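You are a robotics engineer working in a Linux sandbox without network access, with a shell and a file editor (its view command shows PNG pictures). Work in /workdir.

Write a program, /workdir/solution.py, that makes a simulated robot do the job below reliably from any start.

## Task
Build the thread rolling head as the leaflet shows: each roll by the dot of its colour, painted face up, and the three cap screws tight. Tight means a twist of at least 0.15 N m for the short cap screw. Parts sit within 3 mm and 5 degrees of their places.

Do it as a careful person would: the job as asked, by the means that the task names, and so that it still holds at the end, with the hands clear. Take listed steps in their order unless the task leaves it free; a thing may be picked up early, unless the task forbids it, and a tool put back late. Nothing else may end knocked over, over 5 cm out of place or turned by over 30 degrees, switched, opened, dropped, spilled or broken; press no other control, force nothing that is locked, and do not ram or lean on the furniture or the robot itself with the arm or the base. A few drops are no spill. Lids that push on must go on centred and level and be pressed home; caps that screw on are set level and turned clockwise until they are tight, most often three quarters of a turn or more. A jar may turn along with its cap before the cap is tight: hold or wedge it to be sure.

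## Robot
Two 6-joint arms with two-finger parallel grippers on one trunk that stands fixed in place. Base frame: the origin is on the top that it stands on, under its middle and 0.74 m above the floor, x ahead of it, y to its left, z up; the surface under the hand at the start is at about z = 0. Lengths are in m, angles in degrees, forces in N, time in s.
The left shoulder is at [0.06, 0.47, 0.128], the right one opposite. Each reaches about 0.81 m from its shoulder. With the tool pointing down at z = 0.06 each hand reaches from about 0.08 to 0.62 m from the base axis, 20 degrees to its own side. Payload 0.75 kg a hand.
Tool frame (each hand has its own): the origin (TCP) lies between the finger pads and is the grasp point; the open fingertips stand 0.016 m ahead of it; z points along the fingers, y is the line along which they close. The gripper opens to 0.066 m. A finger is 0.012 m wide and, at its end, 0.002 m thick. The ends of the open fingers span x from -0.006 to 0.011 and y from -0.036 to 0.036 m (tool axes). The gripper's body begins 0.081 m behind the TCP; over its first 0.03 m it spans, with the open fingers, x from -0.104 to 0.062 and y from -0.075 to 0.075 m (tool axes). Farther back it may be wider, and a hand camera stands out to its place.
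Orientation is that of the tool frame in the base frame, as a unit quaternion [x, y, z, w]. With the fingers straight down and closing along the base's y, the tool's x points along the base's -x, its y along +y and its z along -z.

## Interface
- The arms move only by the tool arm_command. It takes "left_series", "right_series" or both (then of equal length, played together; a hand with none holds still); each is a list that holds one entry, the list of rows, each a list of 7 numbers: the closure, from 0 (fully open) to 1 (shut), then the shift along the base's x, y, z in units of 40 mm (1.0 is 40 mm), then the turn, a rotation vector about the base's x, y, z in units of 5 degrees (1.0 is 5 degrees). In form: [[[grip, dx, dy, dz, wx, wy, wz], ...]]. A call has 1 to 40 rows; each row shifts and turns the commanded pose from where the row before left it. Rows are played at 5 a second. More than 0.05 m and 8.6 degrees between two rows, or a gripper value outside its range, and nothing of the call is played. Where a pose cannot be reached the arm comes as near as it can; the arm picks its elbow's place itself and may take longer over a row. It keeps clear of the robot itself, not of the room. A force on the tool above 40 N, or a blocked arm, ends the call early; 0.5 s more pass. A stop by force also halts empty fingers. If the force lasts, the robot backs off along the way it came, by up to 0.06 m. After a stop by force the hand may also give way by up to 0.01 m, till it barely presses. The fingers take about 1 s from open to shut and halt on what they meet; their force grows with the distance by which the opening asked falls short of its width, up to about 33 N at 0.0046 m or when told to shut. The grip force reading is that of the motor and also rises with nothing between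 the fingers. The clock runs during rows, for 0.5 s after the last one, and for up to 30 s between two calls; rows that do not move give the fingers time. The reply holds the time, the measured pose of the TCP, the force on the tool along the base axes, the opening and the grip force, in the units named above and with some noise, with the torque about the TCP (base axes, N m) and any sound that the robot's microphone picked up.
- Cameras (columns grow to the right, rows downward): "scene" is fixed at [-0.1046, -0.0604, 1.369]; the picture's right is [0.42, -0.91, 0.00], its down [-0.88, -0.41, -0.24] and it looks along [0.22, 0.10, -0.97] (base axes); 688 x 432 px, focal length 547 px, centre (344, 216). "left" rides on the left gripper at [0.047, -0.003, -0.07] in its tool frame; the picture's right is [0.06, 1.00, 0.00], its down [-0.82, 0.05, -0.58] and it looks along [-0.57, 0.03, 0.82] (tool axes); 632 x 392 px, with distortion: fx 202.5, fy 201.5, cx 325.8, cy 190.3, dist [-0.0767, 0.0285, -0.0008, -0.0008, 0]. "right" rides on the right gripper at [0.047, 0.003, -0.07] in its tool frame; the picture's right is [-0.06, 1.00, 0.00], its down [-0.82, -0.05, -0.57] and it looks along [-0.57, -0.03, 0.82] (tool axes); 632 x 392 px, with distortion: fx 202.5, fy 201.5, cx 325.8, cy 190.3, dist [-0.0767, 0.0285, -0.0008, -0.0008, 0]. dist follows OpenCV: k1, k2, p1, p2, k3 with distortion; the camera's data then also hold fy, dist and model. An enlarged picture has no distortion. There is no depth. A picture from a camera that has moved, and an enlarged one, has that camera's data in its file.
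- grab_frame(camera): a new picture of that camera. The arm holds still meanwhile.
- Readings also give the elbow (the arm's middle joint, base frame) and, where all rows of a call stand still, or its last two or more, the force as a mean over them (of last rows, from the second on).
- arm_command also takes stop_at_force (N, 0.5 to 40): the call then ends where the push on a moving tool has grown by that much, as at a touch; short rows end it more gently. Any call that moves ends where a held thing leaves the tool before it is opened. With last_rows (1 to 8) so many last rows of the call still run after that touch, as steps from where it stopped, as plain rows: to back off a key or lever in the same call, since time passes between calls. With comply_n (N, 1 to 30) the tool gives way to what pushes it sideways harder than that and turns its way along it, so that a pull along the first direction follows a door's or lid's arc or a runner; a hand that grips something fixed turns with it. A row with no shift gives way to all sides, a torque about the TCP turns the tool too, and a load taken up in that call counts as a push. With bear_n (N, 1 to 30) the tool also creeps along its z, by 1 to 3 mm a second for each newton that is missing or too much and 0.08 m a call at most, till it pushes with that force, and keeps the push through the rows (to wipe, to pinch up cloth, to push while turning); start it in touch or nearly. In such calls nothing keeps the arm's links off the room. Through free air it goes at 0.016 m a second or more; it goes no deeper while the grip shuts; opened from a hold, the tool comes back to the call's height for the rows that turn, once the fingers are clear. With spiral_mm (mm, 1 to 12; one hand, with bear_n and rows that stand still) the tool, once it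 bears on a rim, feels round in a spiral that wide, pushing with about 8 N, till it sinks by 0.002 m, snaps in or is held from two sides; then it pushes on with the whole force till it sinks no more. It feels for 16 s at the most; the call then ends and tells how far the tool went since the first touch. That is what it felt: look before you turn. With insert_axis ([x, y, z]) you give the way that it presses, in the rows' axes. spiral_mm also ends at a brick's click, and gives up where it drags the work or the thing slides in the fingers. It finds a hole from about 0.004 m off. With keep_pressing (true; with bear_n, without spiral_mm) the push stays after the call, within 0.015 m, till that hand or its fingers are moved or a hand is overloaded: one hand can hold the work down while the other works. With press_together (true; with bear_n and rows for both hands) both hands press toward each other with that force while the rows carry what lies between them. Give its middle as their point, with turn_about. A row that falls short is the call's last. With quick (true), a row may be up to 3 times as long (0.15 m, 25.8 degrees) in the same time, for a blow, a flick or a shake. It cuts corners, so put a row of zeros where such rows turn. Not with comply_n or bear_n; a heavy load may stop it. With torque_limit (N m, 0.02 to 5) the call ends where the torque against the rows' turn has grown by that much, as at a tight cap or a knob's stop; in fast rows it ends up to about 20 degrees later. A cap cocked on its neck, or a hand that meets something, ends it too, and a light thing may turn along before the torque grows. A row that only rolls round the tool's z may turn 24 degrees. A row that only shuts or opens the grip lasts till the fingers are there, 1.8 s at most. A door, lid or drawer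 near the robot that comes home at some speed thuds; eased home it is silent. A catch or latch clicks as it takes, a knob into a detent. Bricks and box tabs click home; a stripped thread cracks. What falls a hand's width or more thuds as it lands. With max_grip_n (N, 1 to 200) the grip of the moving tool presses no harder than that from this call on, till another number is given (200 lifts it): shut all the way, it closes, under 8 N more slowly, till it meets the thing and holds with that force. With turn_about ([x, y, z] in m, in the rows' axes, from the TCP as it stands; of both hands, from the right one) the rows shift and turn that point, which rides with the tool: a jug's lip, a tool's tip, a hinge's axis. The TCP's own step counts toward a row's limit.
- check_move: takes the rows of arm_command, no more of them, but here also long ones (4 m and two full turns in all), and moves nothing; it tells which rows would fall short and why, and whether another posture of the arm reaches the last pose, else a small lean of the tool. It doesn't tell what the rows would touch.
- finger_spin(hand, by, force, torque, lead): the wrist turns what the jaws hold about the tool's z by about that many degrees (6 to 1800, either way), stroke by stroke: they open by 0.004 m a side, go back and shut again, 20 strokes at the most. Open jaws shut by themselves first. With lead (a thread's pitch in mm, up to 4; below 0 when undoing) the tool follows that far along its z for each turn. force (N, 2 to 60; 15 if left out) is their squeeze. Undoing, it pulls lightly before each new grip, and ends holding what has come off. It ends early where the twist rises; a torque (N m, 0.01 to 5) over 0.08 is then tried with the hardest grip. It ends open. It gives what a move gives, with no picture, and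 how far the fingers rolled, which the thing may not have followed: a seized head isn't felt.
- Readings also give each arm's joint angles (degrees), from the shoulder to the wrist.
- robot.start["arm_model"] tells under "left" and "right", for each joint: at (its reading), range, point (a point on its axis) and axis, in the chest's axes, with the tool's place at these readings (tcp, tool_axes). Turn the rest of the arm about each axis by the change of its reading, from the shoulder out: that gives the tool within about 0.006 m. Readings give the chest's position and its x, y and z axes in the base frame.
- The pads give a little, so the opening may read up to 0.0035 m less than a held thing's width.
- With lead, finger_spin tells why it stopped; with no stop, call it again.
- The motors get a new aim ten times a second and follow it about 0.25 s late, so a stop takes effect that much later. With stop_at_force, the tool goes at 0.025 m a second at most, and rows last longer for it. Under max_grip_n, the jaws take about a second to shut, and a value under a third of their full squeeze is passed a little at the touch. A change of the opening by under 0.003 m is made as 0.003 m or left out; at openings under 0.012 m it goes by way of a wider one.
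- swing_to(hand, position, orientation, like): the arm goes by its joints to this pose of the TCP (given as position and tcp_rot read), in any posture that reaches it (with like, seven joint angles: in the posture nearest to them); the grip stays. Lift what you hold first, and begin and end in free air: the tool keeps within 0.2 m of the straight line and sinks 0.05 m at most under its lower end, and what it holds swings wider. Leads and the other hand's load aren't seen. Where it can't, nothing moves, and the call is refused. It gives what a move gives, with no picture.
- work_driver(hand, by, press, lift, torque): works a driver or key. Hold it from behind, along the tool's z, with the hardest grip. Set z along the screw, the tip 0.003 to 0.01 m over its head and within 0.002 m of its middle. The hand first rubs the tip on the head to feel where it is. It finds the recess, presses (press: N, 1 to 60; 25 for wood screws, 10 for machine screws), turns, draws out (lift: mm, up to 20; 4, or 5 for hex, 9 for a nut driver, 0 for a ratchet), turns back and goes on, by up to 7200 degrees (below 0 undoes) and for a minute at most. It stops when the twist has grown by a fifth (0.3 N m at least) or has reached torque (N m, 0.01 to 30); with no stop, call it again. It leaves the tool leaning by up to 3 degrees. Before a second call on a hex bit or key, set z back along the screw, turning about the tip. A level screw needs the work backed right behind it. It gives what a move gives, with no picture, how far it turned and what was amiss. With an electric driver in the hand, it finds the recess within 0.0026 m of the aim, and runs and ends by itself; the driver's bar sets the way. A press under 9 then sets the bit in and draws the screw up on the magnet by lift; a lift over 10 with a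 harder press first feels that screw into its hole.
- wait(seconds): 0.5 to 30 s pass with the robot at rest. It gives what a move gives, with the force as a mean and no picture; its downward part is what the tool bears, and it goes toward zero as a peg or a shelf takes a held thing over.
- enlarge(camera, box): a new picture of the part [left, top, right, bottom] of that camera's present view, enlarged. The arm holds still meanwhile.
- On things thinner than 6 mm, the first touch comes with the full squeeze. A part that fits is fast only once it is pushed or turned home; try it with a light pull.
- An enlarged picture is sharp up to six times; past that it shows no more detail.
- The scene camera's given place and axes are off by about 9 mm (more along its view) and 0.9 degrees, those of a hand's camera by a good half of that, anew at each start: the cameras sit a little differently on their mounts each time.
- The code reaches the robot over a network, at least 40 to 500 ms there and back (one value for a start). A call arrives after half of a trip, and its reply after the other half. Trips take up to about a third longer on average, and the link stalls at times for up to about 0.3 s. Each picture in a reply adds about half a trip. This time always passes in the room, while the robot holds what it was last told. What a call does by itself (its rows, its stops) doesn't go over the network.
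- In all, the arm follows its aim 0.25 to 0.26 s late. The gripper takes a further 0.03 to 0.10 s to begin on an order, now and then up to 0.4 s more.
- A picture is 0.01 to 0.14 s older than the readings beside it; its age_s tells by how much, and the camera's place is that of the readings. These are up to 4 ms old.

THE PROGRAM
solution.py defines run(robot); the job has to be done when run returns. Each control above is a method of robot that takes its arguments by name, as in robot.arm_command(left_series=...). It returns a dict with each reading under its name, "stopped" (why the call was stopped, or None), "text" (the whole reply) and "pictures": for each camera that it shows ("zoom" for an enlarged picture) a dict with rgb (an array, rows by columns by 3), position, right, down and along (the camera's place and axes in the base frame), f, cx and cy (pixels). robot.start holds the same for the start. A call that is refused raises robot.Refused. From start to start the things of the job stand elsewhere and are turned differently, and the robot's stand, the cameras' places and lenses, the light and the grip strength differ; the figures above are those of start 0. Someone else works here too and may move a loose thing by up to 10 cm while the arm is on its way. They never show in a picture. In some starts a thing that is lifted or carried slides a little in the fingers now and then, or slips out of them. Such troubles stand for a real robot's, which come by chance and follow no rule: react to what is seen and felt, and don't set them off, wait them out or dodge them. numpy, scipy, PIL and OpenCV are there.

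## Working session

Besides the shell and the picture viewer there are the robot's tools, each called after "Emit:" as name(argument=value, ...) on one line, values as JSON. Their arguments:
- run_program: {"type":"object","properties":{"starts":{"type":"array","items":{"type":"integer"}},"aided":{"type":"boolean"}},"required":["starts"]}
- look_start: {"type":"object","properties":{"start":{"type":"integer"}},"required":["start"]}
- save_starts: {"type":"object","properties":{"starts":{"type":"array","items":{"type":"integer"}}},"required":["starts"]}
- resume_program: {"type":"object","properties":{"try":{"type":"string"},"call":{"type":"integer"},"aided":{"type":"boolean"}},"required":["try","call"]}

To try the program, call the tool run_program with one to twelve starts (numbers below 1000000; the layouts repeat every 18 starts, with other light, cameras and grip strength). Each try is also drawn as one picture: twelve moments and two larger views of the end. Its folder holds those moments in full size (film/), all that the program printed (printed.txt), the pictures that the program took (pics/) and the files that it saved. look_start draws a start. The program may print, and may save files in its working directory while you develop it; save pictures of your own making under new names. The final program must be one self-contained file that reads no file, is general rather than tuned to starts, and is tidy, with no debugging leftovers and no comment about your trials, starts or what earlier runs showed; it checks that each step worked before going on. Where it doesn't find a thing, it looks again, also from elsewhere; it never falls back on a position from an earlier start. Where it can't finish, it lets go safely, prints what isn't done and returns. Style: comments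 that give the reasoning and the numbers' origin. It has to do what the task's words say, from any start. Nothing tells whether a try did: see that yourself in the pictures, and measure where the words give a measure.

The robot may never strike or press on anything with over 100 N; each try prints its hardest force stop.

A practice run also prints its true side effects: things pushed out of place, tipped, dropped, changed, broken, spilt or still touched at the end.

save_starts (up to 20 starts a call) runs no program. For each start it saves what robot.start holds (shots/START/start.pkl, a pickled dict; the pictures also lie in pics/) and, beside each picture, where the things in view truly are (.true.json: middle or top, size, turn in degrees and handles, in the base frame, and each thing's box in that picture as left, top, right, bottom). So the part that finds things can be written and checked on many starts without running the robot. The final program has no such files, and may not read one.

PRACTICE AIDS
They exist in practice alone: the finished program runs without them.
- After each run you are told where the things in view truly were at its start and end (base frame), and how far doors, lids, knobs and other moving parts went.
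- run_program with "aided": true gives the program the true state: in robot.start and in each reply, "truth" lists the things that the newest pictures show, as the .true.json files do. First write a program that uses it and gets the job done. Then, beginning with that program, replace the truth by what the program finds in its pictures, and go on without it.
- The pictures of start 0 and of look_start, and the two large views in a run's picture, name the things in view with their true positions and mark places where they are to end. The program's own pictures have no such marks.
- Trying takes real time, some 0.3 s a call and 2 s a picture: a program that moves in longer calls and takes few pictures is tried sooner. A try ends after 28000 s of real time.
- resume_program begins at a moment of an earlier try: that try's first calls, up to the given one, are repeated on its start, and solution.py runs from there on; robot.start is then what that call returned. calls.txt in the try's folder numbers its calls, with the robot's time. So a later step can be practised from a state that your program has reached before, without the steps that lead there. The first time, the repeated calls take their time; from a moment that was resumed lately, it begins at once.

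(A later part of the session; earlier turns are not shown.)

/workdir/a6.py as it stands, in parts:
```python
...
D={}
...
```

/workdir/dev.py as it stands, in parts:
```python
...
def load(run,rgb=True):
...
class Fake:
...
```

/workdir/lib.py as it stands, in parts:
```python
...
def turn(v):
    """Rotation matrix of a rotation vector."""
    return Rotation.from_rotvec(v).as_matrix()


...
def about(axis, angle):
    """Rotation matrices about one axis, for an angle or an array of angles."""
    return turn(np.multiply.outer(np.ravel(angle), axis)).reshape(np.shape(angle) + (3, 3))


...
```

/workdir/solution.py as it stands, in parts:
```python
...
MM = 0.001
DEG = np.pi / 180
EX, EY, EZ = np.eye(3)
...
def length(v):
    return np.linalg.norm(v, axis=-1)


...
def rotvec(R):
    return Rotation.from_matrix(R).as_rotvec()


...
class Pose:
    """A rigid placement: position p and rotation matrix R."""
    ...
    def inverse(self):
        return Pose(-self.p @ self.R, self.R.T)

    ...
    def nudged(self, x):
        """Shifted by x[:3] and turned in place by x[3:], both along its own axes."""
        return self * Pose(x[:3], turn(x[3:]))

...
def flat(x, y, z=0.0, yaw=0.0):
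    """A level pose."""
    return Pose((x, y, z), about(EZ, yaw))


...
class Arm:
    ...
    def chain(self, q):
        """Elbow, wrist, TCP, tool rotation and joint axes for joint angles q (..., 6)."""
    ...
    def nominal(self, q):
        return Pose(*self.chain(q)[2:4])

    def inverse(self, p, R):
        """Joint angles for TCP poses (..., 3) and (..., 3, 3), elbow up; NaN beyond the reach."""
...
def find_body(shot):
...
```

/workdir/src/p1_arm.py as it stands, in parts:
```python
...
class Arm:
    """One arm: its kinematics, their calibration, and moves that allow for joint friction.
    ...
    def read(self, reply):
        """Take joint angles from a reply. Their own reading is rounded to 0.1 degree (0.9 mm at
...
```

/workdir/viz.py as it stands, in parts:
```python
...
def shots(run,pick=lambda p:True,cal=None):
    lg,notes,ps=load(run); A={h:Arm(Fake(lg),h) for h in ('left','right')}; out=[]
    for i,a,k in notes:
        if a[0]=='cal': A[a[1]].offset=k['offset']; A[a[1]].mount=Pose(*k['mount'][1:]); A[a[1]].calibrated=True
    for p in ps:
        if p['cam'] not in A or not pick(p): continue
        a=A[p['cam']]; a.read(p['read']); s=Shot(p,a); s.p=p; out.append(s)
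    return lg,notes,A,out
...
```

Emit:
run_program(starts=[0,1,2,3,4,5,6,7,8], aided=true)

```text
start 0: the program ran to its end; ended at 285 s after 178 calls; force stops 0; side effects: none; picture: runs/007_start0/film.png
truly, at the start (base frame, m): rolling head body middle [0.316, 0.064, 0.035], turned -87.0 degrees; roll spindle middle [0.425, 0.147, 0.036], turned -51.0 degrees; bronze thrust ring middle [0.194, 0.411, 0.004], turned -166.0 degrees; red thread roll middle [0.209, -0.097, 0.013], turned 80.0 degrees; roll spindle middle [0.452, 0.113, 0.036], turned -51.0 degrees; bronze thrust ring middle [0.491, 0.362, 0.004], turned -26.0 degrees; yellow thread roll middle [0.102, -0.143, 0.013], turned 123.0 degrees; roll spindle middle [0.48, 0.078, 0.036], turned -51.0 degrees; bronze thrust ring middle [0.33, 0.168, 0.004], turned 162.0 degrees; blue thread roll middle [0.329, -0.054, 0.013], turned 168.0 degrees; front plate middle [0.348, 0.453, 0.011], turned -18.0 degrees; short cap screw middle [0.412, -0.061, 0.019], turned -71.0 degrees; short cap screw middle [0.426, -0.103, 0.019], turned -71.0 degrees; short cap screw middle [0.333, -0.179, 0.005], turned -47.0 degrees; yellow hex key middle [0.454, -0.186, 0.065], turned 19.0 degrees; spindle block middle [0.452, 0.113, 0.011], turned -51.0 degrees
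truly, at the end (base frame, m): rolling head body middle [0.316, 0.064, 0.035], turned -87.0 degrees; roll spindle middle [0.425, 0.147, 0.036], turned -51.0 degrees; bronze thrust ring middle [0.194, 0.411, 0.004], turned -166.0 degrees; red thread roll middle [0.209, -0.097, 0.013], turned 80.0 degrees; roll spindle middle [0.452, 0.113, 0.036], turned -51.0 degrees; bronze thrust ring middle [0.491, 0.362, 0.004], turned -26.0 degrees; yellow thread roll middle [0.102, -0.143, 0.013], turned 123.0 degrees; roll spindle middle [0.48, 0.078, 0.036], turned -51.0 degrees; bronze thrust ring middle [0.33, 0.168, 0.004], turned 162.0 degrees; blue thread roll middle [0.329, -0.054, 0.013], turned 168.0 degrees; front plate middle [0.348, 0.453, 0.011], turned -18.0 degrees; short cap screw middle [0.412, -0.061, 0.019], turned -71.0 degrees; short cap screw middle [0.426, -0.103, 0.019], turned -71.0 degrees; short cap screw middle [0.333, -0.179, 0.005], turned -47.0 degrees; yellow hex key middle [0.454, -0.186, 0.065], turned 19.0 degrees; screw block middle [0.433, -0.124, 0.028], turned -71.0 degrees
[37 55s] right 8 rms 0.9
[55 92s] left 8 rms 0.91
[56 98s] waist [1.1 1.1] [-0.1  0.9 -0.8  1.1  1.1]

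start 1: the program ran to its end; ended at 261 s after 169 calls; force stops 0; side effects: none; picture: runs/007_start1/film.png
truly, at the start (base frame, m): rolling head body middle [0.201, 0.254, 0.035], turned -133.0 degrees; roll spindle middle [0.347, 0.21, 0.036], turned -94.0 degrees; bronze thrust ring middle [0.373, 0.063, 0.004], turned -23.0 degrees; red thread roll middle [0.136, -0.07, 0.013], turned -174.0 degrees; roll spindle middle [0.344, 0.166, 0.036], turned -94.0 degrees; bronze thrust ring middle [0.278, 0.059, 0.004], turned 90.0 degrees; yellow thread roll middle [0.387, -0.224, 0.013], turned 101.0 degrees; roll spindle middle [0.341, 0.122, 0.036], turned -94.0 degrees; bronze thrust ring middle [0.249, 0.141, 0.004], turned 20.0 degrees; blue thread roll middle [0.174, 0.02, 0.013], turned -128.0 degrees; front plate middle [0.275, 0.428, 0.011], turned 158.0 degrees; short cap screw middle [0.446, 0.04, 0.005], turned -40.0 degrees; short cap screw middle [0.364, -0.007, 0.005], turned 132.0 degrees; short cap screw middle [0.46, -0.143, 0.005], turned -12.0 degrees; yellow hex key middle [0.313, -0.203, 0.065], turned 4.0 degrees; screw block middle [0.308, -0.137, 0.028], turned -86.0 degrees
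truly, at the end (base frame, m): rolling head body middle [0.201, 0.254, 0.035], turned -133.0 degrees; roll spindle middle [0.347, 0.21, 0.036], turned -94.0 degrees; bronze thrust ring middle [0.373, 0.063, 0.004], turned -23.0 degrees; red thread roll middle [0.136, -0.07, 0.013], turned -174.0 degrees; roll spindle middle [0.344, 0.166, 0.036], turned -94.0 degrees; bronze thrust ring middle [0.278, 0.059, 0.004], turned 90.0 degrees; yellow thread roll middle [0.387, -0.224, 0.013], turned 101.0 degrees; roll spindle middle [0.341, 0.122, 0.036], turned -94.0 degrees; bronze thrust ring middle [0.249, 0.141, 0.004], turned 20.0 degrees; blue thread roll middle [0.174, 0.02, 0.013], turned -128.0 degrees; front plate middle [0.275, 0.428, 0.011], turned 158.0 degrees; short cap screw middle [0.446, 0.04, 0.005], turned -40.0 degrees; short cap screw middle [0.364, -0.007, 0.005], turned 132.0 degrees; short cap screw middle [0.46, -0.143, 0.005], turned -12.0 degrees; yellow hex key middle [0.313, -0.203, 0.065], turned 4.0 degrees; spindle block middle [0.344, 0.166, 0.011], turned -94.0 degrees
[37 45s] right 8 rms 0.55
[54 79s] left 8 rms 1.78
[55 86s] waist [-0.  -0.5] [ 0.  -5.4  2.7 -0.  -0.5]

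start 2: the program ran to its end; ended at 236 s after 169 calls; force stops 0; side effects: none; picture: runs/007_start2/film.png
truly, at the start (base frame, m): rolling head body middle [0.176, 0.084, 0.035], turned -132.0 degrees; roll spindle middle [0.317, 0.24, 0.036], turned -102.0 degrees; bronze thrust ring middle [0.255, 0.496, 0.004], turned -108.0 degrees; red thread roll middle [0.128, -0.227, 0.013], turned 156.0 degrees; roll spindle middle [0.308, 0.197, 0.036], turned -102.0 degrees; bronze thrust ring middle [0.385, 0.301, 0.004], turned -57.0 degrees; yellow thread roll middle [0.333, -0.298, 0.013], turned -156.0 degrees; roll spindle middle [0.299, 0.154, 0.036], turned -102.0 degrees; bronze thrust ring middle [0.141, 0.281, 0.004], turned 177.0 degrees; blue thread roll middle [0.135, -0.066, 0.013], turned -24.0 degrees; front plate middle [0.435, 0.403, 0.011], turned -31.0 degrees; short cap screw middle [0.174, -0.128, 0.005], turned 80.0 degrees; short cap screw middle [0.279, -0.097, 0.005], turned -92.0 degrees; short cap screw middle [0.319, -0.146, 0.005], turned -58.0 degrees; yellow hex key middle [0.373, -0.1, 0.065], turned 1.0 degrees; spindle block middle [0.308, 0.197, 0.011], turned -102.0 degrees
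truly, at the end (base frame, m): rolling head body middle [0.176, 0.084, 0.035], turned -132.0 degrees; roll spindle middle [0.317, 0.24, 0.036], turned -102.0 degrees; bronze thrust ring middle [0.255, 0.496, 0.004], turned -108.0 degrees; red thread roll middle [0.128, -0.227, 0.013], turned 156.0 degrees; roll spindle middle [0.308, 0.197, 0.036], turned -102.0 degrees; bronze thrust ring middle [0.385, 0.301, 0.004], turned -57.0 degrees; yellow thread roll middle [0.333, -0.298, 0.013], turned -156.0 degrees; roll spindle middle [0.299, 0.154, 0.036], turned -102.0 degrees; bronze thrust ring middle [0.141, 0.281, 0.004], turned 177.0 degrees; blue thread roll middle [0.135, -0.066, 0.013], turned -24.0 degrees; front plate middle [0.435, 0.403, 0.011], turned -31.0 degrees; short cap screw middle [0.174, -0.128, 0.005], turned 80.0 degrees; short cap screw middle [0.279, -0.097, 0.005], turned -92.0 degrees; short cap screw middle [0.319, -0.146, 0.005], turned -58.0 degrees; spindle block middle [0.308, 0.197, 0.011], turned -102.0 degrees; yellow hex key middle [0.373, -0.1, 0.065], turned 1.0 degrees
[37 46s] right 8 rms 0.65
[54 74s] left 8 rms 1.47
[55 81s] waist [ 1.  -0.5] [-0.  -6.8  2.9  1.  -0.5]

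start 3: the program ran to its end; ended at 276 s after 169 calls; force stops 0; side effects: none; picture: runs/007_start3/film.png
truly, at the start (base frame, m): rolling head body middle [0.156, 0.161, 0.035], turned -110.0 degrees; roll spindle middle [0.417, 0.263, 0.036], turned -104.0 degrees; bronze thrust ring middle [0.19, 0.339, 0.004], turned -133.0 degrees; red thread roll middle [0.154, -0.174, 0.013], turned -14.0 degrees; roll spindle middle [0.406, 0.22, 0.036], turned -104.0 degrees; bronze thrust ring middle [0.184, 0.268, 0.004], turned 92.0 degrees; yellow thread roll middle [0.281, -0.141, 0.013], turned 140.0 degrees; roll spindle middle [0.396, 0.178, 0.036], turned -104.0 degrees; bronze thrust ring middle [0.288, 0.301, 0.004], turned -170.0 degrees; blue thread roll middle [0.157, 0.053, 0.013], turned -81.0 degrees; front plate middle [0.534, 0.382, 0.011], turned -150.0 degrees; short cap screw middle [0.359, 0.101, 0.005], turned -62.0 degrees; short cap screw middle [0.436, -0.03, 0.019], turned -91.0 degrees; short cap screw middle [0.41, -0.177, 0.005], turned 176.0 degrees; yellow hex key middle [0.435, -0.118, 0.065], turned -1.0 degrees; spindle block middle [0.406, 0.22, 0.011], turned -104.0 degrees
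truly, at the end (base frame, m): rolling head body middle [0.156, 0.161, 0.035], turned -110.0 degrees; roll spindle middle [0.417, 0.263, 0.036], turned -104.0 degrees; bronze thrust ring middle [0.19, 0.339, 0.004], turned -133.0 degrees; red thread roll middle [0.154, -0.174, 0.013], turned -14.0 degrees; roll spindle middle [0.406, 0.22, 0.036], turned -104.0 degrees; bronze thrust ring middle [0.184, 0.268, 0.004], turned 92.0 degrees; yellow thread roll middle [0.281, -0.141, 0.013], turned 140.0 degrees; roll spindle middle [0.396, 0.178, 0.036], turned -104.0 degrees; bronze thrust ring middle [0.288, 0.301, 0.004], turned -170.0 degrees; blue thread roll middle [0.157, 0.053, 0.013], turned -81.0 degrees; front plate middle [0.534, 0.382, 0.011], turned -150.0 degrees; short cap screw middle [0.359, 0.101, 0.005], turned -62.0 degrees; short cap screw middle [0.436, -0.03, 0.019], turned -91.0 degrees; short cap screw middle [0.41, -0.177, 0.005], turned 176.0 degrees; spindle block middle [0.406, 0.22, 0.011], turned -104.0 degrees; yellow hex key middle [0.435, -0.118, 0.065], turned -1.0 degrees
[37 56s] right 8 rms 0.87
[54 90s] left 8 rms 0.99
[55 96s] waist [ 0.7 -0.5] [-0.  -3.9  1.2  0.7 -0.5]

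start 4: the program ran to its end; ended at 254 s after 161 calls; force stops 0; side effects: none; picture: runs/007_start4/film.png
truly, at the start (base frame, m): rolling head body middle [0.22, 0.111, 0.035], turned 35.0 degrees; roll spindle middle [0.476, 0.175, 0.036], turned -102.0 degrees; bronze thrust ring middle [0.31, 0.226, 0.004], turned 118.0 degrees; red thread roll middle [0.25, -0.118, 0.013], turned -105.0 degrees; roll spindle middle [0.466, 0.132, 0.036], turned -102.0 degrees; bronze thrust ring middle [0.1, 0.145, 0.004], turned -99.0 degrees; yellow thread roll middle [0.191, -0.268, 0.013], turned -162.0 degrees; roll spindle middle [0.457, 0.089, 0.036], turned -102.0 degrees; bronze thrust ring middle [0.23, 0.233, 0.004], turned -97.0 degrees; blue thread roll middle [0.173, -0.046, 0.013], turned 168.0 degrees; front plate middle [0.389, 0.364, 0.011], turned -159.0 degrees; short cap screw middle [0.227, -0.017, 0.005], turned 122.0 degrees; short cap screw middle [0.467, -0.073, 0.005], turned 46.0 degrees; short cap screw middle [0.479, -0.135, 0.005], turned -14.0 degrees; yellow hex key middle [0.365, -0.212, 0.065], turned -3.0 degrees; spindle block middle [0.466, 0.132, 0.011], turned -102.0 degrees
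truly, at the end (base frame, m): rolling head body middle [0.22, 0.111, 0.035], turned 35.0 degrees; roll spindle middle [0.476, 0.175, 0.036], turned -102.0 degrees; bronze thrust ring middle [0.31, 0.226, 0.004], turned 118.0 degrees; red thread roll middle [0.25, -0.118, 0.013], turned -105.0 degrees; roll spindle middle [0.466, 0.132, 0.036], turned -102.0 degrees; bronze thrust ring middle [0.1, 0.145, 0.004], turned -99.0 degrees; yellow thread roll middle [0.191, -0.268, 0.013], turned -162.0 degrees; roll spindle middle [0.457, 0.089, 0.036], turned -102.0 degrees; bronze thrust ring middle [0.23, 0.233, 0.004], turned -97.0 degrees; blue thread roll middle [0.173, -0.046, 0.013], turned 168.0 degrees; front plate middle [0.389, 0.364, 0.011], turned -159.0 degrees; short cap screw middle [0.227, -0.017, 0.005], turned 122.0 degrees; short cap screw middle [0.467, -0.073, 0.005], turned 46.0 degrees; short cap screw middle [0.479, -0.135, 0.005], turned -14.0 degrees; yellow hex key middle [0.365, -0.212, 0.065], turned -3.0 degrees; screw block middle [0.368, -0.146, 0.028], turned -93.0 degrees
upset out of reach
[37 55s] right 8 rms 0.77
[54 86s] left 8 rms 1.17
[55 93s] waist [1. 0.] [-0.  -2.4  1.3  1.   0. ]

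start 5: the program ran to its end; ended at 271 s after 157 calls; force stops 0; side effects: none; picture: runs/007_start5/film.png
truly, at the start (base frame, m): rolling head body middle [0.161, 0.07, 0.035], turned 108.0 degrees; roll spindle middle [0.316, 0.196, 0.036], turned -94.0 degrees; bronze thrust ring middle [0.191, 0.366, 0.004], turned 0.0 degrees; red thread roll middle [0.203, -0.224, 0.013], turned -139.0 degrees; roll spindle middle [0.313, 0.152, 0.036], turned -94.0 degrees; bronze thrust ring middle [0.129, 0.179, 0.004], turned 148.0 degrees; yellow thread roll middle [0.16, -0.345, 0.013], turned 2.0 degrees; roll spindle middle [0.309, 0.108, 0.036], turned -94.0 degrees; bronze thrust ring middle [0.38, -0.057, 0.004], turned -176.0 degrees; blue thread roll middle [0.282, 0.005, 0.013], turned -125.0 degrees; front plate middle [0.356, 0.382, 0.011], turned -117.0 degrees; short cap screw middle [0.263, -0.059, 0.005], turned 49.0 degrees; short cap screw middle [0.362, -0.01, 0.005], turned -36.0 degrees; short cap screw middle [0.378, -0.151, 0.005], turned 114.0 degrees; yellow hex key middle [0.32, -0.246, 0.065], turned 0.0 degrees; spindle block middle [0.313, 0.152, 0.011], turned -94.0 degrees
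truly, at the end (base frame, m): rolling head body middle [0.161, 0.07, 0.035], turned 108.0 degrees; roll spindle middle [0.316, 0.196, 0.036], turned -94.0 degrees; bronze thrust ring middle [0.191, 0.366, 0.004], turned 0.0 degrees; red thread roll middle [0.203, -0.224, 0.013], turned -139.0 degrees; roll spindle middle [0.313, 0.152, 0.036], turned -94.0 degrees; bronze thrust ring middle [0.129, 0.179, 0.004], turned 148.0 degrees; yellow thread roll middle [0.16, -0.345, 0.013], turned 2.0 degrees; roll spindle middle [0.309, 0.108, 0.036], turned -94.0 degrees; bronze thrust ring middle [0.38, -0.057, 0.004], turned -176.0 degrees; blue thread roll middle [0.282, 0.005, 0.013], turned -125.0 degrees; front plate middle [0.356, 0.382, 0.011], turned -117.0 degrees; short cap screw middle [0.263, -0.059, 0.005], turned 49.0 degrees; short cap screw middle [0.362, -0.01, 0.005], turned -36.0 degrees; short cap screw middle [0.378, -0.151, 0.005], turned 114.0 degrees; yellow hex key middle [0.32, -0.246, 0.065], turned 0.0 degrees; screw block middle [0.32, -0.18, 0.028], turned -90.0 degrees
[37 57s] right 8 rms 0.97
[54 91s] left 8 rms 1.2
[55 99s] waist [ 0.4 -1.7] [ 0.  -9.8  3.4  0.4 -1.7]

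start 6: the program ran to its end; ended at 274 s after 167 calls; force stops 0; side effects: none; picture: runs/007_start6/film.png
truly, at the start (base frame, m): rolling head body middle [0.292, 0.064, 0.035], turned -99.0 degrees; roll spindle middle [0.313, 0.288, 0.036], turned -73.0 degrees; bronze thrust ring middle [0.458, 0.205, 0.004], turned 76.0 degrees; red thread roll middle [0.177, 0.017, 0.013], turned -100.0 degrees; roll spindle middle [0.326, 0.246, 0.036], turned -73.0 degrees; bronze thrust ring middle [0.155, 0.181, 0.004], turned -17.0 degrees; yellow thread roll middle [0.286, -0.134, 0.013], turned 1.0 degrees; roll spindle middle [0.338, 0.204, 0.036], turned -73.0 degrees; bronze thrust ring middle [0.215, 0.334, 0.004], turned -51.0 degrees; blue thread roll middle [0.264, -0.061, 0.013], turned -19.0 degrees; front plate middle [0.467, 0.382, 0.011], turned -70.0 degrees; short cap screw middle [0.427, -0.014, 0.005], turned -1.0 degrees; short cap screw middle [0.37, -0.108, 0.019], turned -90.0 degrees; short cap screw middle [0.535, -0.08, 0.005], turned -107.0 degrees; yellow hex key middle [0.37, -0.196, 0.065], turned 0.0 degrees; screw block middle [0.37, -0.13, 0.028], turned -90.0 degrees
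truly, at the end (base frame, m): rolling head body middle [0.292, 0.064, 0.035], turned -99.0 degrees; roll spindle middle [0.313, 0.288, 0.036], turned -73.0 degrees; bronze thrust ring middle [0.458, 0.205, 0.004], turned 76.0 degrees; red thread roll middle [0.177, 0.017, 0.013], turned -100.0 degrees; roll spindle middle [0.326, 0.246, 0.036], turned -73.0 degrees; bronze thrust ring middle [0.155, 0.181, 0.004], turned -17.0 degrees; yellow thread roll middle [0.286, -0.134, 0.013], turned 1.0 degrees; roll spindle middle [0.338, 0.204, 0.036], turned -73.0 degrees; bronze thrust ring middle [0.215, 0.334, 0.004], turned -51.0 degrees; blue thread roll middle [0.264, -0.061, 0.013], turned -19.0 degrees; front plate middle [0.467, 0.382, 0.011], turned -70.0 degrees; short cap screw middle [0.427, -0.014, 0.005], turned -1.0 degrees; short cap screw middle [0.37, -0.108, 0.019], turned -90.0 degrees; short cap screw middle [0.535, -0.08, 0.005], turned -107.0 degrees; yellow hex key middle [0.37, -0.196, 0.065], turned 0.0 degrees; spindle block middle [0.326, 0.246, 0.011], turned -73.0 degrees
[37 57s] right 8 rms 0.94
[56 100s] left 8 rms 0.77
[57 106s] waist [-0.8  0.7] [ 0.   4.7 -3.7 -0.8  0.7]

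start 7: the program ran to its end; ended at 259 s after 163 calls; force stops 0; side effects: none; picture: runs/007_start7/film.png
truly, at the start (base frame, m): rolling head body middle [0.139, 0.272, 0.035], turned 140.0 degrees; roll spindle middle [0.384, 0.113, 0.036], turned -83.0 degrees; bronze thrust ring middle [0.201, 0.134, 0.004], turned 175.0 degrees; red thread roll middle [0.115, -0.202, 0.013], turned -95.0 degrees; roll spindle middle [0.389, 0.07, 0.036], turned -83.0 degrees; bronze thrust ring middle [0.244, 0.064, 0.004], turned -152.0 degrees; yellow thread roll middle [0.144, -0.262, 0.013], turned 93.0 degrees; roll spindle middle [0.395, 0.026, 0.036], turned -83.0 degrees; bronze thrust ring middle [0.243, -0.012, 0.004], turned -11.0 degrees; blue thread roll middle [0.247, -0.127, 0.013], turned -80.0 degrees; front plate middle [0.333, 0.275, 0.011], turned -44.0 degrees; short cap screw middle [0.197, -0.121, 0.005], turned -39.0 degrees; short cap screw middle [0.383, -0.189, 0.005], turned 0.0 degrees; short cap screw middle [0.247, -0.248, 0.005], turned 29.0 degrees; yellow hex key middle [0.32, -0.246, 0.065], turned 0.0 degrees; spindle block middle [0.389, 0.07, 0.011], turned -83.0 degrees
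truly, at the end (base frame, m): rolling head body middle [0.139, 0.272, 0.035], turned 140.0 degrees; roll spindle middle [0.384, 0.113, 0.036], turned -83.0 degrees; bronze thrust ring middle [0.201, 0.134, 0.004], turned 175.0 degrees; red thread roll middle [0.115, -0.202, 0.013], turned -95.0 degrees; roll spindle middle [0.389, 0.07, 0.036], turned -83.0 degrees; bronze thrust ring middle [0.244, 0.064, 0.004], turned -152.0 degrees; yellow thread roll middle [0.144, -0.262, 0.013], turned 93.0 degrees; roll spindle middle [0.395, 0.026, 0.036], turned -83.0 degrees; bronze thrust ring middle [0.243, -0.012, 0.004], turned -11.0 degrees; blue thread roll middle [0.247, -0.127, 0.013], turned -80.0 degrees; front plate middle [0.333, 0.275, 0.011], turned -44.0 degrees; short cap screw middle [0.197, -0.121, 0.005], turned -39.0 degrees; short cap screw middle [0.383, -0.189, 0.005], turned 0.0 degrees; short cap screw middle [0.247, -0.248, 0.005], turned 29.0 degrees; yellow hex key middle [0.32, -0.246, 0.065], turned 0.0 degrees; screw block middle [0.32, -0.18, 0.028], turned -90.0 degrees
[37 49s] right 8 rms 0.67
[56 90s] left 8 rms 0.59
[57 97s] waist [ 0.2 -0.7] [ 0.  -0.1 -0.   0.2 -0.7]

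start 8: the program crashed; ended at 27 s after 21 calls; force stops 0; side effects: none; picture: runs/007_start8/film.png
truly, at the start (base frame, m): rolling head body middle [0.375, 0.054, 0.035], turned 117.0 degrees; roll spindle middle [0.282, 0.311, 0.036], turned -74.0 degrees; bronze thrust ring middle [0.17, 0.026, 0.004], turned -39.0 degrees; red thread roll middle [0.142, -0.052, 0.013], turned 137.0 degrees; roll spindle middle [0.294, 0.268, 0.036], turned -74.0 degrees; bronze thrust ring middle [0.367, 0.278, 0.004], turned 151.0 degrees; yellow thread roll middle [0.278, -0.246, 0.013], turned 97.0 degrees; roll spindle middle [0.306, 0.226, 0.036], turned -74.0 degrees; bronze thrust ring middle [0.429, 0.236, 0.004], turned 63.0 degrees; blue thread roll middle [0.239, 0.0, 0.013], turned -63.0 degrees; front plate middle [0.446, 0.388, 0.011], turned -162.0 degrees; short cap screw middle [0.244, -0.078, 0.005], turned -128.0 degrees; short cap screw middle [0.293, -0.155, 0.005], turned 155.0 degrees; yellow hex key middle [0.37, -0.196, 0.065], turned 0.0 degrees; spindle block middle [0.294, 0.268, 0.011], turned -74.0 degrees; screw block middle [0.37, -0.13, 0.028], turned -90.0 degrees
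truly, at the end (base frame, m): rolling head body middle [0.375, 0.054, 0.035], turned 117.0 degrees; roll spindle middle [0.282, 0.311, 0.036], turned -74.0 degrees; bronze thrust ring middle [0.17, 0.026, 0.004], turned -39.0 degrees; red thread roll middle [0.142, -0.052, 0.013], turned 137.0 degrees; roll spindle middle [0.294, 0.268, 0.036], turned -74.0 degrees; bronze thrust ring middle [0.367, 0.278, 0.004], turned 151.0 degrees; yellow thread roll middle [0.278, -0.246, 0.013], turned 97.0 degrees; roll spindle middle [0.306, 0.226, 0.036], turned -74.0 degrees; bronze thrust ring middle [0.429, 0.236, 0.004], turned 63.0 degrees; blue thread roll middle [0.239, 0.0, 0.013], turned -63.0 degrees; front plate middle [0.446, 0.388, 0.011], turned -162.0 degrees; short cap screw middle [0.244, -0.078, 0.005], turned -128.0 degrees; short cap screw middle [0.293, -0.155, 0.005], turned 155.0 degrees; spindle block middle [0.294, 0.268, 0.011], turned -74.0 degrees; yellow hex key middle [0.37, -0.196, 0.065], turned 0.0 degrees; screw block middle [0.37, -0.13, 0.028], turned -90.0 degrees
Traceback (most recent call last):
  File "solution.py", line 815, in run
    try: _run(robot)
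         ~~~~^^^^^^^
  File "solution.py", line 770, in run
    B=max([f for f in map(find_body,S) if f],key=lambda f:f.support*f.seen).pose([0,0,.04]); got={}
      ~~~^^^^^^^^^^^^^^^^^^^^^^^^^^^^^^^^^^^^^^^^^^^^^^^^^^^^^^^^^^^^^^^^^^
ValueError: max() iterable argument is empty
```

```bash
cd /workdir && cat > a11.py <<'E'
from viz import *
import solution as So
np.set_printoptions(precision=2,suppress=True,linewidth=200)
def moments(A,q):
    elbow, wrist, tcp, R, axes = A.chain(q)
    hand = tcp - 0.115 * R[..., 2] - 0.015 * R[..., 0]
    masses = ((0.8, (A.shoulder + elbow) / 2, 1), (0.8, (elbow + wrist) / 2, 2), (0.9, hand, 5))
    pivots = (A.shoulder, A.shoulder, elbow, wrist, wrist, wrist)
    arms = np.stack([sum(m * (c - pivot) for m, c, last in masses if j <= last) for j, pivot in enumerate(pivots)], -2)
    return np.sum(np.cross(arms, -EZ) * axes, -1)
M={0:[],1:[],2:[]}; D={}
for st in range(8):
    lg,notes,A,S=shots(f'runs/007_start{st}',lambda p:p['tag']=='cal')
    T=[t for t in lg[0][2]['truth'] if 'body' in t['name']][0]
    for i,a,k in notes:
        if a[0]=='motion': M[k['mode']].append(k['E']/MM)
    for h,a in A.items():
        V=[]
        for s in S:
            if s.arm is a:
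                f=So.find_body(s)
                if f: r=s.camera.inverse()*f.pose; V.append((s.q,Pose(r.p,r.R)))
        D[st,h]=[(q,r.p,r.R) for q,r in V]
        for use in (0,1,2):
            def res(x):
                Mo=a.read_mount.nudged(x[6:12]); B=flat(x[12],x[13],0,x[14]); o=[]
                for q,rel in V:
                    if use==2: rel=Pose(rel.p*[1,1,1]+rel.R@[0,0,.04],rel.R); rel=Pose(rel.p*[1,1,1+x[21]]-rel.R@[0,0,.04],rel.R)
                    P=a.nominal(q+x[:6]+(use==1)*x[15:21]*moments(a,q))*Mo*rel; o+=[(P([0,0,.04])-B([0,0,.04]))/(.25*MM),rotvec(P.R@B.R.T)/(.12*DEG)]
                return np.r_[np.ravel(o),x[:6]/(np.array([.01,.6,.6,2.5,2,2.5])*DEG),x[6:9]/[.003,.003,.007],x[9:12]/(.5*DEG),x[15:21]/np.array([1,2,2,10,10,10])/DEG,x[21]/.02]
            P=a.nominal(V[0][0])*a.read_mount*V[0][1]; x0=np.zeros(22); x0[12:15]=P.p[0],P.p[1],P.yaw
            r=least_squares(res,x0,x_scale=.01); x=r.x; e=r.fun[:6*len(V)].reshape(-1,6)
            rad=(length(x[12:14]-a.shoulder[:2])-length(np.array(T['centre'][:2])-a.shoulder[:2]))/MM
            print(f'{st} {h[0]} ' if use==0 else '',f'| rms {np.sqrt((e**2).mean()):.2f} rad {rad:5.1f} mz {x[8]/MM:5.1f}',np.sqrt((e**2).mean(0)) if use==0 else x[16:18]/DEG if use==1 else round(x[21]*100,2),end='')
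        print()
pickle.dump(D,open('v/cal3.pkl','wb'))
for m,E in M.items():
    E=np.array(E); print('mode',m,len(E),'xy rms',np.sqrt((E[:,:,:2]**2).sum(2).mean(0)),'max',length(E[:,:,:2]).max(0),'z',np.sqrt((E[:,:,2]**2).mean(0)))
E
python3 a11.py
```

```text
0 l  | rms 0.92 rad   1.3 mz   7.1 [0.63 0.45 1.04 1.48 1.03 0.35] | rms 0.88 rad   1.7 mz   6.7 [-0.1   0.14] | rms 0.92 rad   1.3 mz   5.8 0.59
0 r  | rms 0.88 rad   0.3 mz  -3.2 [0.89 0.72 1.15 1.11 0.86 0.27] | rms 0.85 rad   0.8 mz  -3.3 [-0.1  -0.23] | rms 0.85 rad   0.5 mz  -4.9 0.72
1 l  | rms 1.74 rad   4.1 mz   1.9 [1.11 1.23 1.45 2.17 2.89 0.44] | rms 1.65 rad   3.9 mz   2.2 [-0.02 -0.71] | rms 1.58 rad   4.5 mz  -2.0 1.87
1 r  | rms 0.56 rad  -0.6 mz   2.7 [0.6  0.61 0.82 0.51 0.42 0.19] | rms 0.53 rad  -0.4 mz   2.7 [-0.09 -0.46] | rms 0.50 rad  -0.5 mz   2.2 0.23
2 l  | rms 1.12 rad   4.4 mz  -2.0 [0.67 0.71 1.45 1.72 1.06 0.61] | rms 1.03 rad   4.2 mz  -1.9 [-0.02 -1.59] | rms 1.06 rad   4.5 mz  -3.2 0.51
2 r  | rms 0.65 rad   3.3 mz   1.1 [0.47 0.49 0.63 0.85 0.9  0.33] | rms 0.63 rad   3.4 mz   0.8 [-0.05 -0.24] | rms 0.64 rad   3.4 mz   0.7 0.17
3 l  | rms 0.98 rad  -0.8 mz   4.5 [0.82 0.6  1.18 1.4  1.15 0.24] | rms 0.92 rad  -0.6 mz   4.5 [-0.1  -0.46] | rms 0.96 rad  -0.9 mz   5.6 -0.52
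3 r  | rms 0.86 rad   0.8 mz   9.5 [0.8  0.94 1.08 1.04 0.66 0.44] | rms 0.76 rad   0.4 mz   9.0 [0.05 1.36] | rms 0.78 rad   0.8 mz   8.1 0.58
4 l  | rms 1.15 rad   1.0 mz  -7.5 [0.49 0.43 1.02 1.74 1.77 0.5 ] | rms 1.09 rad   0.4 mz  -7.7 [0.24 0.3 ] | rms 1.14 rad   1.0 mz  -4.6 -1.3
4 r  | rms 0.76 rad   0.4 mz   1.2 [0.79 0.83 0.82 1.03 0.56 0.26] | rms 0.70 rad  -0.1 mz   1.2 [0.13 0.59] | rms 0.75 rad   0.4 mz   0.7 0.2
5 l  | rms 1.20 rad   2.4 mz   1.8 [0.86 0.64 1.61 1.24 1.8  0.39] | rms 1.04 rad   1.9 mz   1.9 [ 0.06 -2.38] | rms 1.18 rad   2.4 mz  -2.2 1.9
5 r  | rms 0.97 rad   3.2 mz   3.0 [0.64 1.12 0.97 1.04 1.31 0.45] | rms 0.85 rad   2.8 mz   2.3 [ 0.12 -0.12] | rms 0.97 rad   3.2 mz   3.2 -0.06
6 l  | rms 0.77 rad  -1.8 mz  12.5 [0.32 1.04 0.78 0.73 1.04 0.37] | rms 0.63 rad  -2.0 mz  12.5 [0.05 1.09] | rms 0.74 rad  -1.6 mz  11.8 0.37
6 r  | rms 0.94 rad  -2.8 mz   6.7 [1.05 0.98 0.56 1.23 1.1  0.44] | rms 0.92 rad  -2.5 mz   6.4 [-0.08  0.18] | rms 0.94 rad  -2.8 mz   6.7 -0.02
7 l  | rms 0.58 rad  -0.5 mz  -5.3 [0.45 0.42 0.73 0.5  0.86 0.33] | rms 0.51 rad  -0.8 mz  -5.5 [0.26 0.25] | rms 0.55 rad  -0.6 mz  -6.5 0.54
7 r  | rms 0.66 rad   1.1 mz  -0.6 [0.64 0.95 0.7  0.69 0.53 0.29] | rms 0.52 rad   0.8 mz  -0.8 [-0.11  0.37] | rms 0.56 rad   1.3 mz  -1.5 0.39
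mode 0 10 xy rms [1.87 1.87 1.32 0.95 0.85 1.04 1.   0.86] max [2.74 3.29 2.39 1.6  1.5  1.92 1.59 1.91] z [4.89 2.39 0.57 1.31 2.06 2.16 0.58 0.77]
mode 1 15 xy rms [2.18 1.51 1.   1.08 1.08 0.98 1.44 1.14] max [4.13 2.56 1.66 2.94 2.22 1.87 3.21 2.  ] z [3.83 2.69 1.14 1.9  0.87 1.64 1.16 0.81]
mode 2 19 xy rms [2.11 1.99 1.1  1.04 1.15 1.24 0.82 0.81] max [4.08 5.3  1.83 2.11 2.81 2.28 1.34 1.69] z [4.13 2.66 1.12 1.07 1.36 1.88 1.19 0.54]
```

```bash
cd /workdir && cat > a12.py <<'E'
from viz import *
np.set_printoptions(precision=2,suppress=True,linewidth=220,formatter={'float':lambda x:f'{x:5.2f}'})
D=pickle.load(open('v/cal3.pkl','rb'))
for (st,h),V in list(D.items())[:10]:
    lg,_=pickle.load(open(f'runs/007_start{st}/log.pkl','rb')); a=Arm(Fake(lg),h)
    def res(x):
        Mo=a.read_mount.nudged(x[6:12]); B=Pose([x[12],x[13],x[15]],turn([x[16],x[17],0])@about(EZ,x[14])); o=[]
        for q,p,R in V:
            P=a.nominal(q+x[:6])*Mo*Pose(p,R); o+=[(P([0,0,.04])-B([0,0,.04]))/(.25*MM),rotvec(P.R@B.R.T)/(.12*DEG)]
        return np.r_[np.ravel(o),x[:6]/(np.array([.01,.6,.6,2.5,2,2.5])*DEG),x[6:9]/[.003,.003,.007],x[9:12]/(.5*DEG),x[15]/.005,x[16:]/DEG]
    P=a.nominal(V[0][0])*a.read_mount*Pose(*V[0][1:]); x0=np.zeros(18); x0[12:15]=P.p[0],P.p[1],P.yaw
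    r=least_squares(res,x0,x_scale=.01); x=r.x; e=r.fun[:6*len(V)]
    print(st,h,f'{np.sqrt((e**2).mean()):.2f} mz {x[8]/MM:.1f} z {x[15]/MM:.1f}',x[16:]/DEG,x[1:3]/DEG)
for st in (1,3):
    lg,notes=pickle.load(open(f'runs/007_start{st}/log.pkl','rb')); n=0
    for i,a,k in notes:
        if a[0]=='play' and lg[i][3]=='motion' and a[1]=='left':
            n+=1
            if n<18: print('d',np.clip((k['at']-k['before'])/DEG,-9,9),'err',(k['q']-k['at'])/DEG,'slack',k['slack']/DEG)
E
python3 a12.py
```

```text
0 left 0.75 mz 6.7 z -2.0 [ 0.34  0.11] [ 0.04  0.27]
0 right 0.82 mz -3.4 z -0.7 [-0.03  0.22] [ 0.09  0.08]
1 left 0.66 mz 2.5 z 0.7 [ 0.24 -0.53] [-0.58  0.16]
1 right 0.54 mz 2.2 z -1.1 [-0.14 -0.13] [ 0.10 -0.22]
2 left 0.94 mz -2.1 z 0.2 [ 0.13 -0.16] [-0.08 -0.25]
2 right 0.51 mz 0.7 z 0.2 [-0.07  0.28] [ 0.16 -0.16]
3 left 0.78 mz 4.3 z -0.3 [ 0.19  0.20] [ 0.14  0.01]
3 right 0.80 mz 9.6 z -0.2 [ 0.05  0.14] [ 0.00  0.28]
4 left 1.07 mz -7.7 z -1.6 [ 0.31  0.19] [ 0.22  0.13]
4 right 0.74 mz 1.0 z -1.7 [-0.16  0.09] [ 0.06  0.05]
d [-9.00  9.00 -9.00  9.00  9.00 -9.00] err [-0.19  0.19  0.22 -0.13  0.04  0.37] slack [ 0.43  0.27  0.52  0.18  0.23  0.17]
d [ 0.26  0.18  5.98  0.00 -6.62  0.00] err [ 0.72  0.09  0.01  0.11  0.03 -0.01] slack [ 0.42  0.26  0.53  0.18  0.23  0.17]
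d [-0.77  0.37  2.67  0.00 -3.16  0.00] err [-0.21 -0.10  0.11 -0.03 -0.05  0.00] slack [ 0.34  0.25  0.53  0.18  0.23  0.17]
d [ 0.22  0.27  0.64  0.00 -0.86  0.00] err [ 0.15 -0.19  0.18 -0.00 -0.21  0.31] slack [ 0.28  0.26  0.52  0.18  0.23  0.17]
d [-0.15  0.08 -0.03  0.00  0.00 -0.67] err [-0.17  0.11 -0.19  0.11 -0.12  0.36] slack [ 0.23  0.27  0.50  0.18  0.22  0.17]
d [ 0.11 -0.18  0.27  0.00  0.00  0.00] err [-0.03  0.18 -0.26 -0.02  0.08 -0.08] slack [ 0.19  0.26  0.42  0.18  0.22  0.18]
d [ 0.03  0.32  1.34  0.00 -1.39  0.00] err [ 0.00 -0.01  0.13  0.02  0.12 -0.02] slack [ 0.20  0.35  0.48  0.18  0.22  0.18]
d [ 0.00  0.26  0.71  0.00 -1.21  0.00] err [-0.00  0.08 -0.11  0.02  0.22 -0.02] slack [ 0.20  0.35  0.47  0.18  0.22  0.18]
d [-9.00  9.00 -9.00 -0.08  9.00  9.00] err [ 0.08  0.24 -0.12 -0.52  0.05  0.23] slack [ 0.20  0.34  0.47  0.18  0.23  0.18]
d [-0.08 -1.06  8.14  0.51 -7.26  0.00] err [ 0.10  0.92 -0.10 -0.14  0.00 -0.01] slack [ 0.20  0.33  0.47  0.17  0.23  0.17]
d [-0.05 -0.93  3.36  0.00 -3.25  0.00] err [ 0.09  0.26  0.03  0.00 -0.00  0.10] slack [ 0.20  0.50  0.48  0.18  0.23  0.17]
d [-0.09 -0.23  0.86  0.00 -0.93  0.00] err [ 0.06  0.05 -0.26  0.04  0.40 -0.02] slack [ 0.20  0.53  0.48  0.18  0.23  0.17]
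d [-0.07  0.16 -0.08  0.00  0.00  0.00] err [ 0.07 -0.18  0.04 -0.00 -0.29 -0.00] slack [ 0.20  0.53  0.49  0.18  0.25  0.17]
d [-0.07  0.02  0.21  0.00  0.00  0.00] err [-0.09  0.03  0.20  0.08 -0.16 -0.01] slack [ 0.20  0.61  0.51  0.18  0.25  0.17]
d [ 0.06  0.03  1.44  0.00 -1.60  0.00] err [ 0.11 -0.07  0.27  0.01 -0.26  0.09] slack [ 0.20  0.61  0.47  0.18  0.25  0.17]
d [-0.12  0.17  0.71  0.00 -0.83  0.00] err [-0.05 -0.18  0.42 -0.05 -0.42 -0.00] slack [ 0.17  0.61  0.44  0.18  0.24  0.17]
d [ 4.39  7.27 -9.00  0.06  9.00 -9.00] err [-0.36  0.78 -1.78  0.81  1.12  0.02] slack [ 0.16  0.63  0.41  0.18  0.23  0.17]
d [ 9.00 -9.00  9.00 -9.00 -9.00  9.00] err [-0.03 -0.28  0.08 -0.15 -0.11 -0.81] slack [ 0.19  0.72  0.44  0.28  0.19  0.16]
d [ 0.00  1.45  5.39 -1.29 -5.96  3.85] err [ 0.32 -0.10  0.18 -0.59  0.13  0.74] slack [ 0.19  0.71  0.44  0.28  0.19  0.16]
d [-0.40  0.94  2.16  0.00 -3.06  0.88] err [ 0.31 -0.03  0.05 -0.22  0.07  0.22] slack [ 0.19  0.73  0.43  0.27  0.19  0.16]
d [-0.33  0.31  0.61  0.00 -0.93  0.00] err [-0.02 -0.02  0.13  0.11 -0.08 -0.09] slack [ 0.22  0.73  0.43  0.27  0.19  0.16]
d [ 0.00 -0.02 -0.09  0.00  0.00  0.00] err [-0.08  0.02 -0.31  0.11  0.10 -0.28] slack [ 0.22  0.73  0.43  0.27  0.19  0.16]
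d [ 0.24  0.03  0.33 -0.57  0.00  0.66] err [-0.01  0.11 -0.04  0.05 -0.27 -0.49] slack [ 0.22  0.74  0.30  0.27  0.19  0.16]
d [ 0.00  0.43  1.23 -0.59 -1.29  1.42] err [ 0.16 -0.13  0.26 -0.21 -0.19  0.11] slack [ 0.22  0.72  0.31  0.27  0.19  0.16]
d [-0.21  0.52  0.46  0.00 -0.84  0.53] err [ 0.07 -0.04 -0.03 -0.08  0.11  0.08] slack [ 0.22  0.74  0.29  0.27  0.18  0.16]
d [-9.00  9.00 -9.00  9.00  9.00 -9.00] err [-0.23  0.76 -0.42  0.22  0.14  0.37] slack [ 0.23  0.74  0.29  0.27  0.19  0.16]
d [ 0.15 -2.22  9.00  0.00 -7.89  0.00] err [ 0.16  0.23 -0.19  0.53  0.06 -0.30] slack [ 0.23  0.71  0.28  0.26  0.18  0.17]
d [-0.07 -0.44  3.79 -0.75 -3.45  0.00] err [-0.17  0.02  0.20  0.25  0.14 -0.10] slack [ 0.22  0.75  0.30  0.26  0.19  0.17]
d [ 0.07 -0.04  0.78  0.00 -1.10  0.00] err [ 0.11 -0.15  0.21 -0.24 -0.29  0.12] slack [ 0.20  0.75  0.28  0.29  0.20  0.17]
d [ 0.00  0.00  0.05  0.00  0.00  0.00] err [ 0.05 -0.03  0.24 -0.01 -0.23  0.08] slack [ 0.17  0.74  0.27  0.29  0.18  0.17]
d [-0.06  0.18 -0.50  0.00  0.52  0.00] err [-0.03 -0.21  0.43  0.03 -0.19 -0.10] slack [ 0.17  0.74  0.26  0.29  0.18  0.17]
d [ 0.00  0.24  1.24  0.00 -1.51  0.00] err [ 0.03  0.05 -0.16 -0.09  0.02  0.00] slack [ 0.17  0.83  0.44  0.29  0.26  0.17]
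d [ 0.00  0.00  1.22  0.00 -1.13  0.00] err [-0.03  0.01  0.01 -0.04  0.14  0.01] slack [ 0.17  0.82  0.46  0.29  0.26  0.17]
d [ 8.24  9.00 -9.00  0.09  9.00  4.95] err [ 0.16  1.73 -2.93  0.17  1.38  0.24] slack [ 0.17  0.82  0.46  0.29  0.27  0.17]
```

```bash
cd /workdir && cat > a12.py <<'E'
from viz import *
np.set_printoptions(precision=2,suppress=True,linewidth=220,formatter={'float':lambda x:f'{x:5.2f}'})
for st in (1,3):
    lg,notes=pickle.load(open(f'runs/007_start{st}/log.pkl','rb')); A=Arm(Fake(lg),'right')
    P=[(i,k) for i,a,k in notes if a[0]=='play' and a[1]=='right']
    for (i,k),(j,_) in zip(P,P[1:]+[(len(lg),0)]):
        if j-i<12: continue
        t0=lg[i][2]['time_s']; print('way',k['way'],'aim-q',(k['aim']-k['q'])/DEG)
        rd=[m for m in range(i+1,j) if 'right_position' in lg[m][2]]
        for m in rd[:3]+rd[5::8][:2]:
            A.read(lg[m][2]); print(f"  {lg[m][2]['time_s']-t0:5.1f}s",(A.q-k['q'])/DEG)
    print('pics')
    lg,notes,A,S=shots(f'runs/007_start{st}',lambda p:p['tag'] in('survey',),) 
    for s in S[:6]:
        s.arm.read(s.p['read']); print((s.q-s.arm.q)/DEG,s.p['age_s'])
E
python3 a12.py; cat runs/007_start1/calls.txt | sed -n 3,9p | cut -c1-150
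```

```text
way [-1.00 -1.00  1.00 -1.00  1.00 -1.00] aim-q [ 0.89 -2.18  4.04 -1.61 -3.99  1.28]
    4.5s [-0.06 -0.11  0.20 -0.05 -0.00 -0.02]
    6.9s [-0.06 -0.14  0.25 -0.06  0.02  0.01]
   12.6s [-0.07 -0.18  0.30 -0.07  0.12  0.01]
   21.7s [-0.10 -0.24  0.34 -0.08  0.17 -0.07]
way [-1.00 -1.00  1.00 -1.00  1.00 -1.00] aim-q [-0.13 -0.20  1.77 -0.00 -0.95  0.11]
    2.7s [-0.19 -0.02  0.05  0.10  0.08 -0.09]
    3.7s [-0.19 -0.01  0.06  0.11  0.10 -0.09]
    4.9s [-0.20 -0.02  0.09  0.11  0.13 -0.09]
   11.1s [-0.19 -0.08  0.17  0.12  0.15 -0.09]
   24.6s [-0.20 -0.20  0.27  0.14  0.08 -0.09]
pics
[-0.03  0.06  0.02  0.00 -0.02  0.02] 0.109
[-0.02  0.05  0.03  0.00 -0.03  0.03] 0.11
[-0.02  0.02  0.06 -0.08  0.04 -0.03] 0.136
[-0.02  0.02  0.06 -0.09  0.05 -0.02] 0.124
[-0.03  0.01  0.03 -0.03 -0.03 -0.03] 0.131
[-0.03  0.01  0.03 -0.03 -0.03 -0.03] 0.122
way [-1.00 -1.00  1.00 -1.00 -1.00 -1.00] aim-q [ 0.97 -1.30  2.74 -1.43 -2.89  1.01]
    4.0s [ 0.07 -0.15  0.18 -0.21 -0.08  0.01]
    6.8s [ 0.07 -0.19  0.24 -0.22 -0.12  0.01]
   12.0s [ 0.06 -0.21  0.30 -0.22 -0.12  0.01]
   22.3s [ 0.05 -0.28  0.36 -0.25 -0.17  0.00]
way [-1.00 -1.00  1.00 -1.00  1.00  1.00] aim-q [-1.55 -0.92  2.26  1.18 -1.10 -0.55]
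    3.2s [-0.10 -0.06  0.22 -0.05  0.05 -0.03]
    4.2s [-0.09 -0.08  0.25 -0.04  0.04 -0.03]
    5.7s [-0.10 -0.10  0.30 -0.04  0.04 -0.03]
   10.2s [-0.15 -0.18  0.39 -0.05  0.08 -0.05]
   29.0s [-0.18 -0.29  0.52 -0.17  0.12 -0.03]
pics
[-0.03  0.02  0.09  0.05 -0.06  0.10] 0.104
[-0.04  0.00  0.11  0.05 -0.06  0.09] 0.108
[-0.03 -0.04  0.16 -0.02 -0.00  0.04] 0.105
[-0.04 -0.06  0.17 -0.02  0.00  0.03] 0.108
[-0.16 -0.04  0.13  0.02 -0.04 -0.10] 0.086
[-0.18 -0.05  0.14  0.02 -0.04 -0.11] 0.096
3 5.4 s enlarge
4 5.7 s enlarge
5 7.3 s arm_command
6 7.5 s enlarge
7 7.8 s enlarge
8 9.8 s arm_command
9 10.0 s enlarge
```

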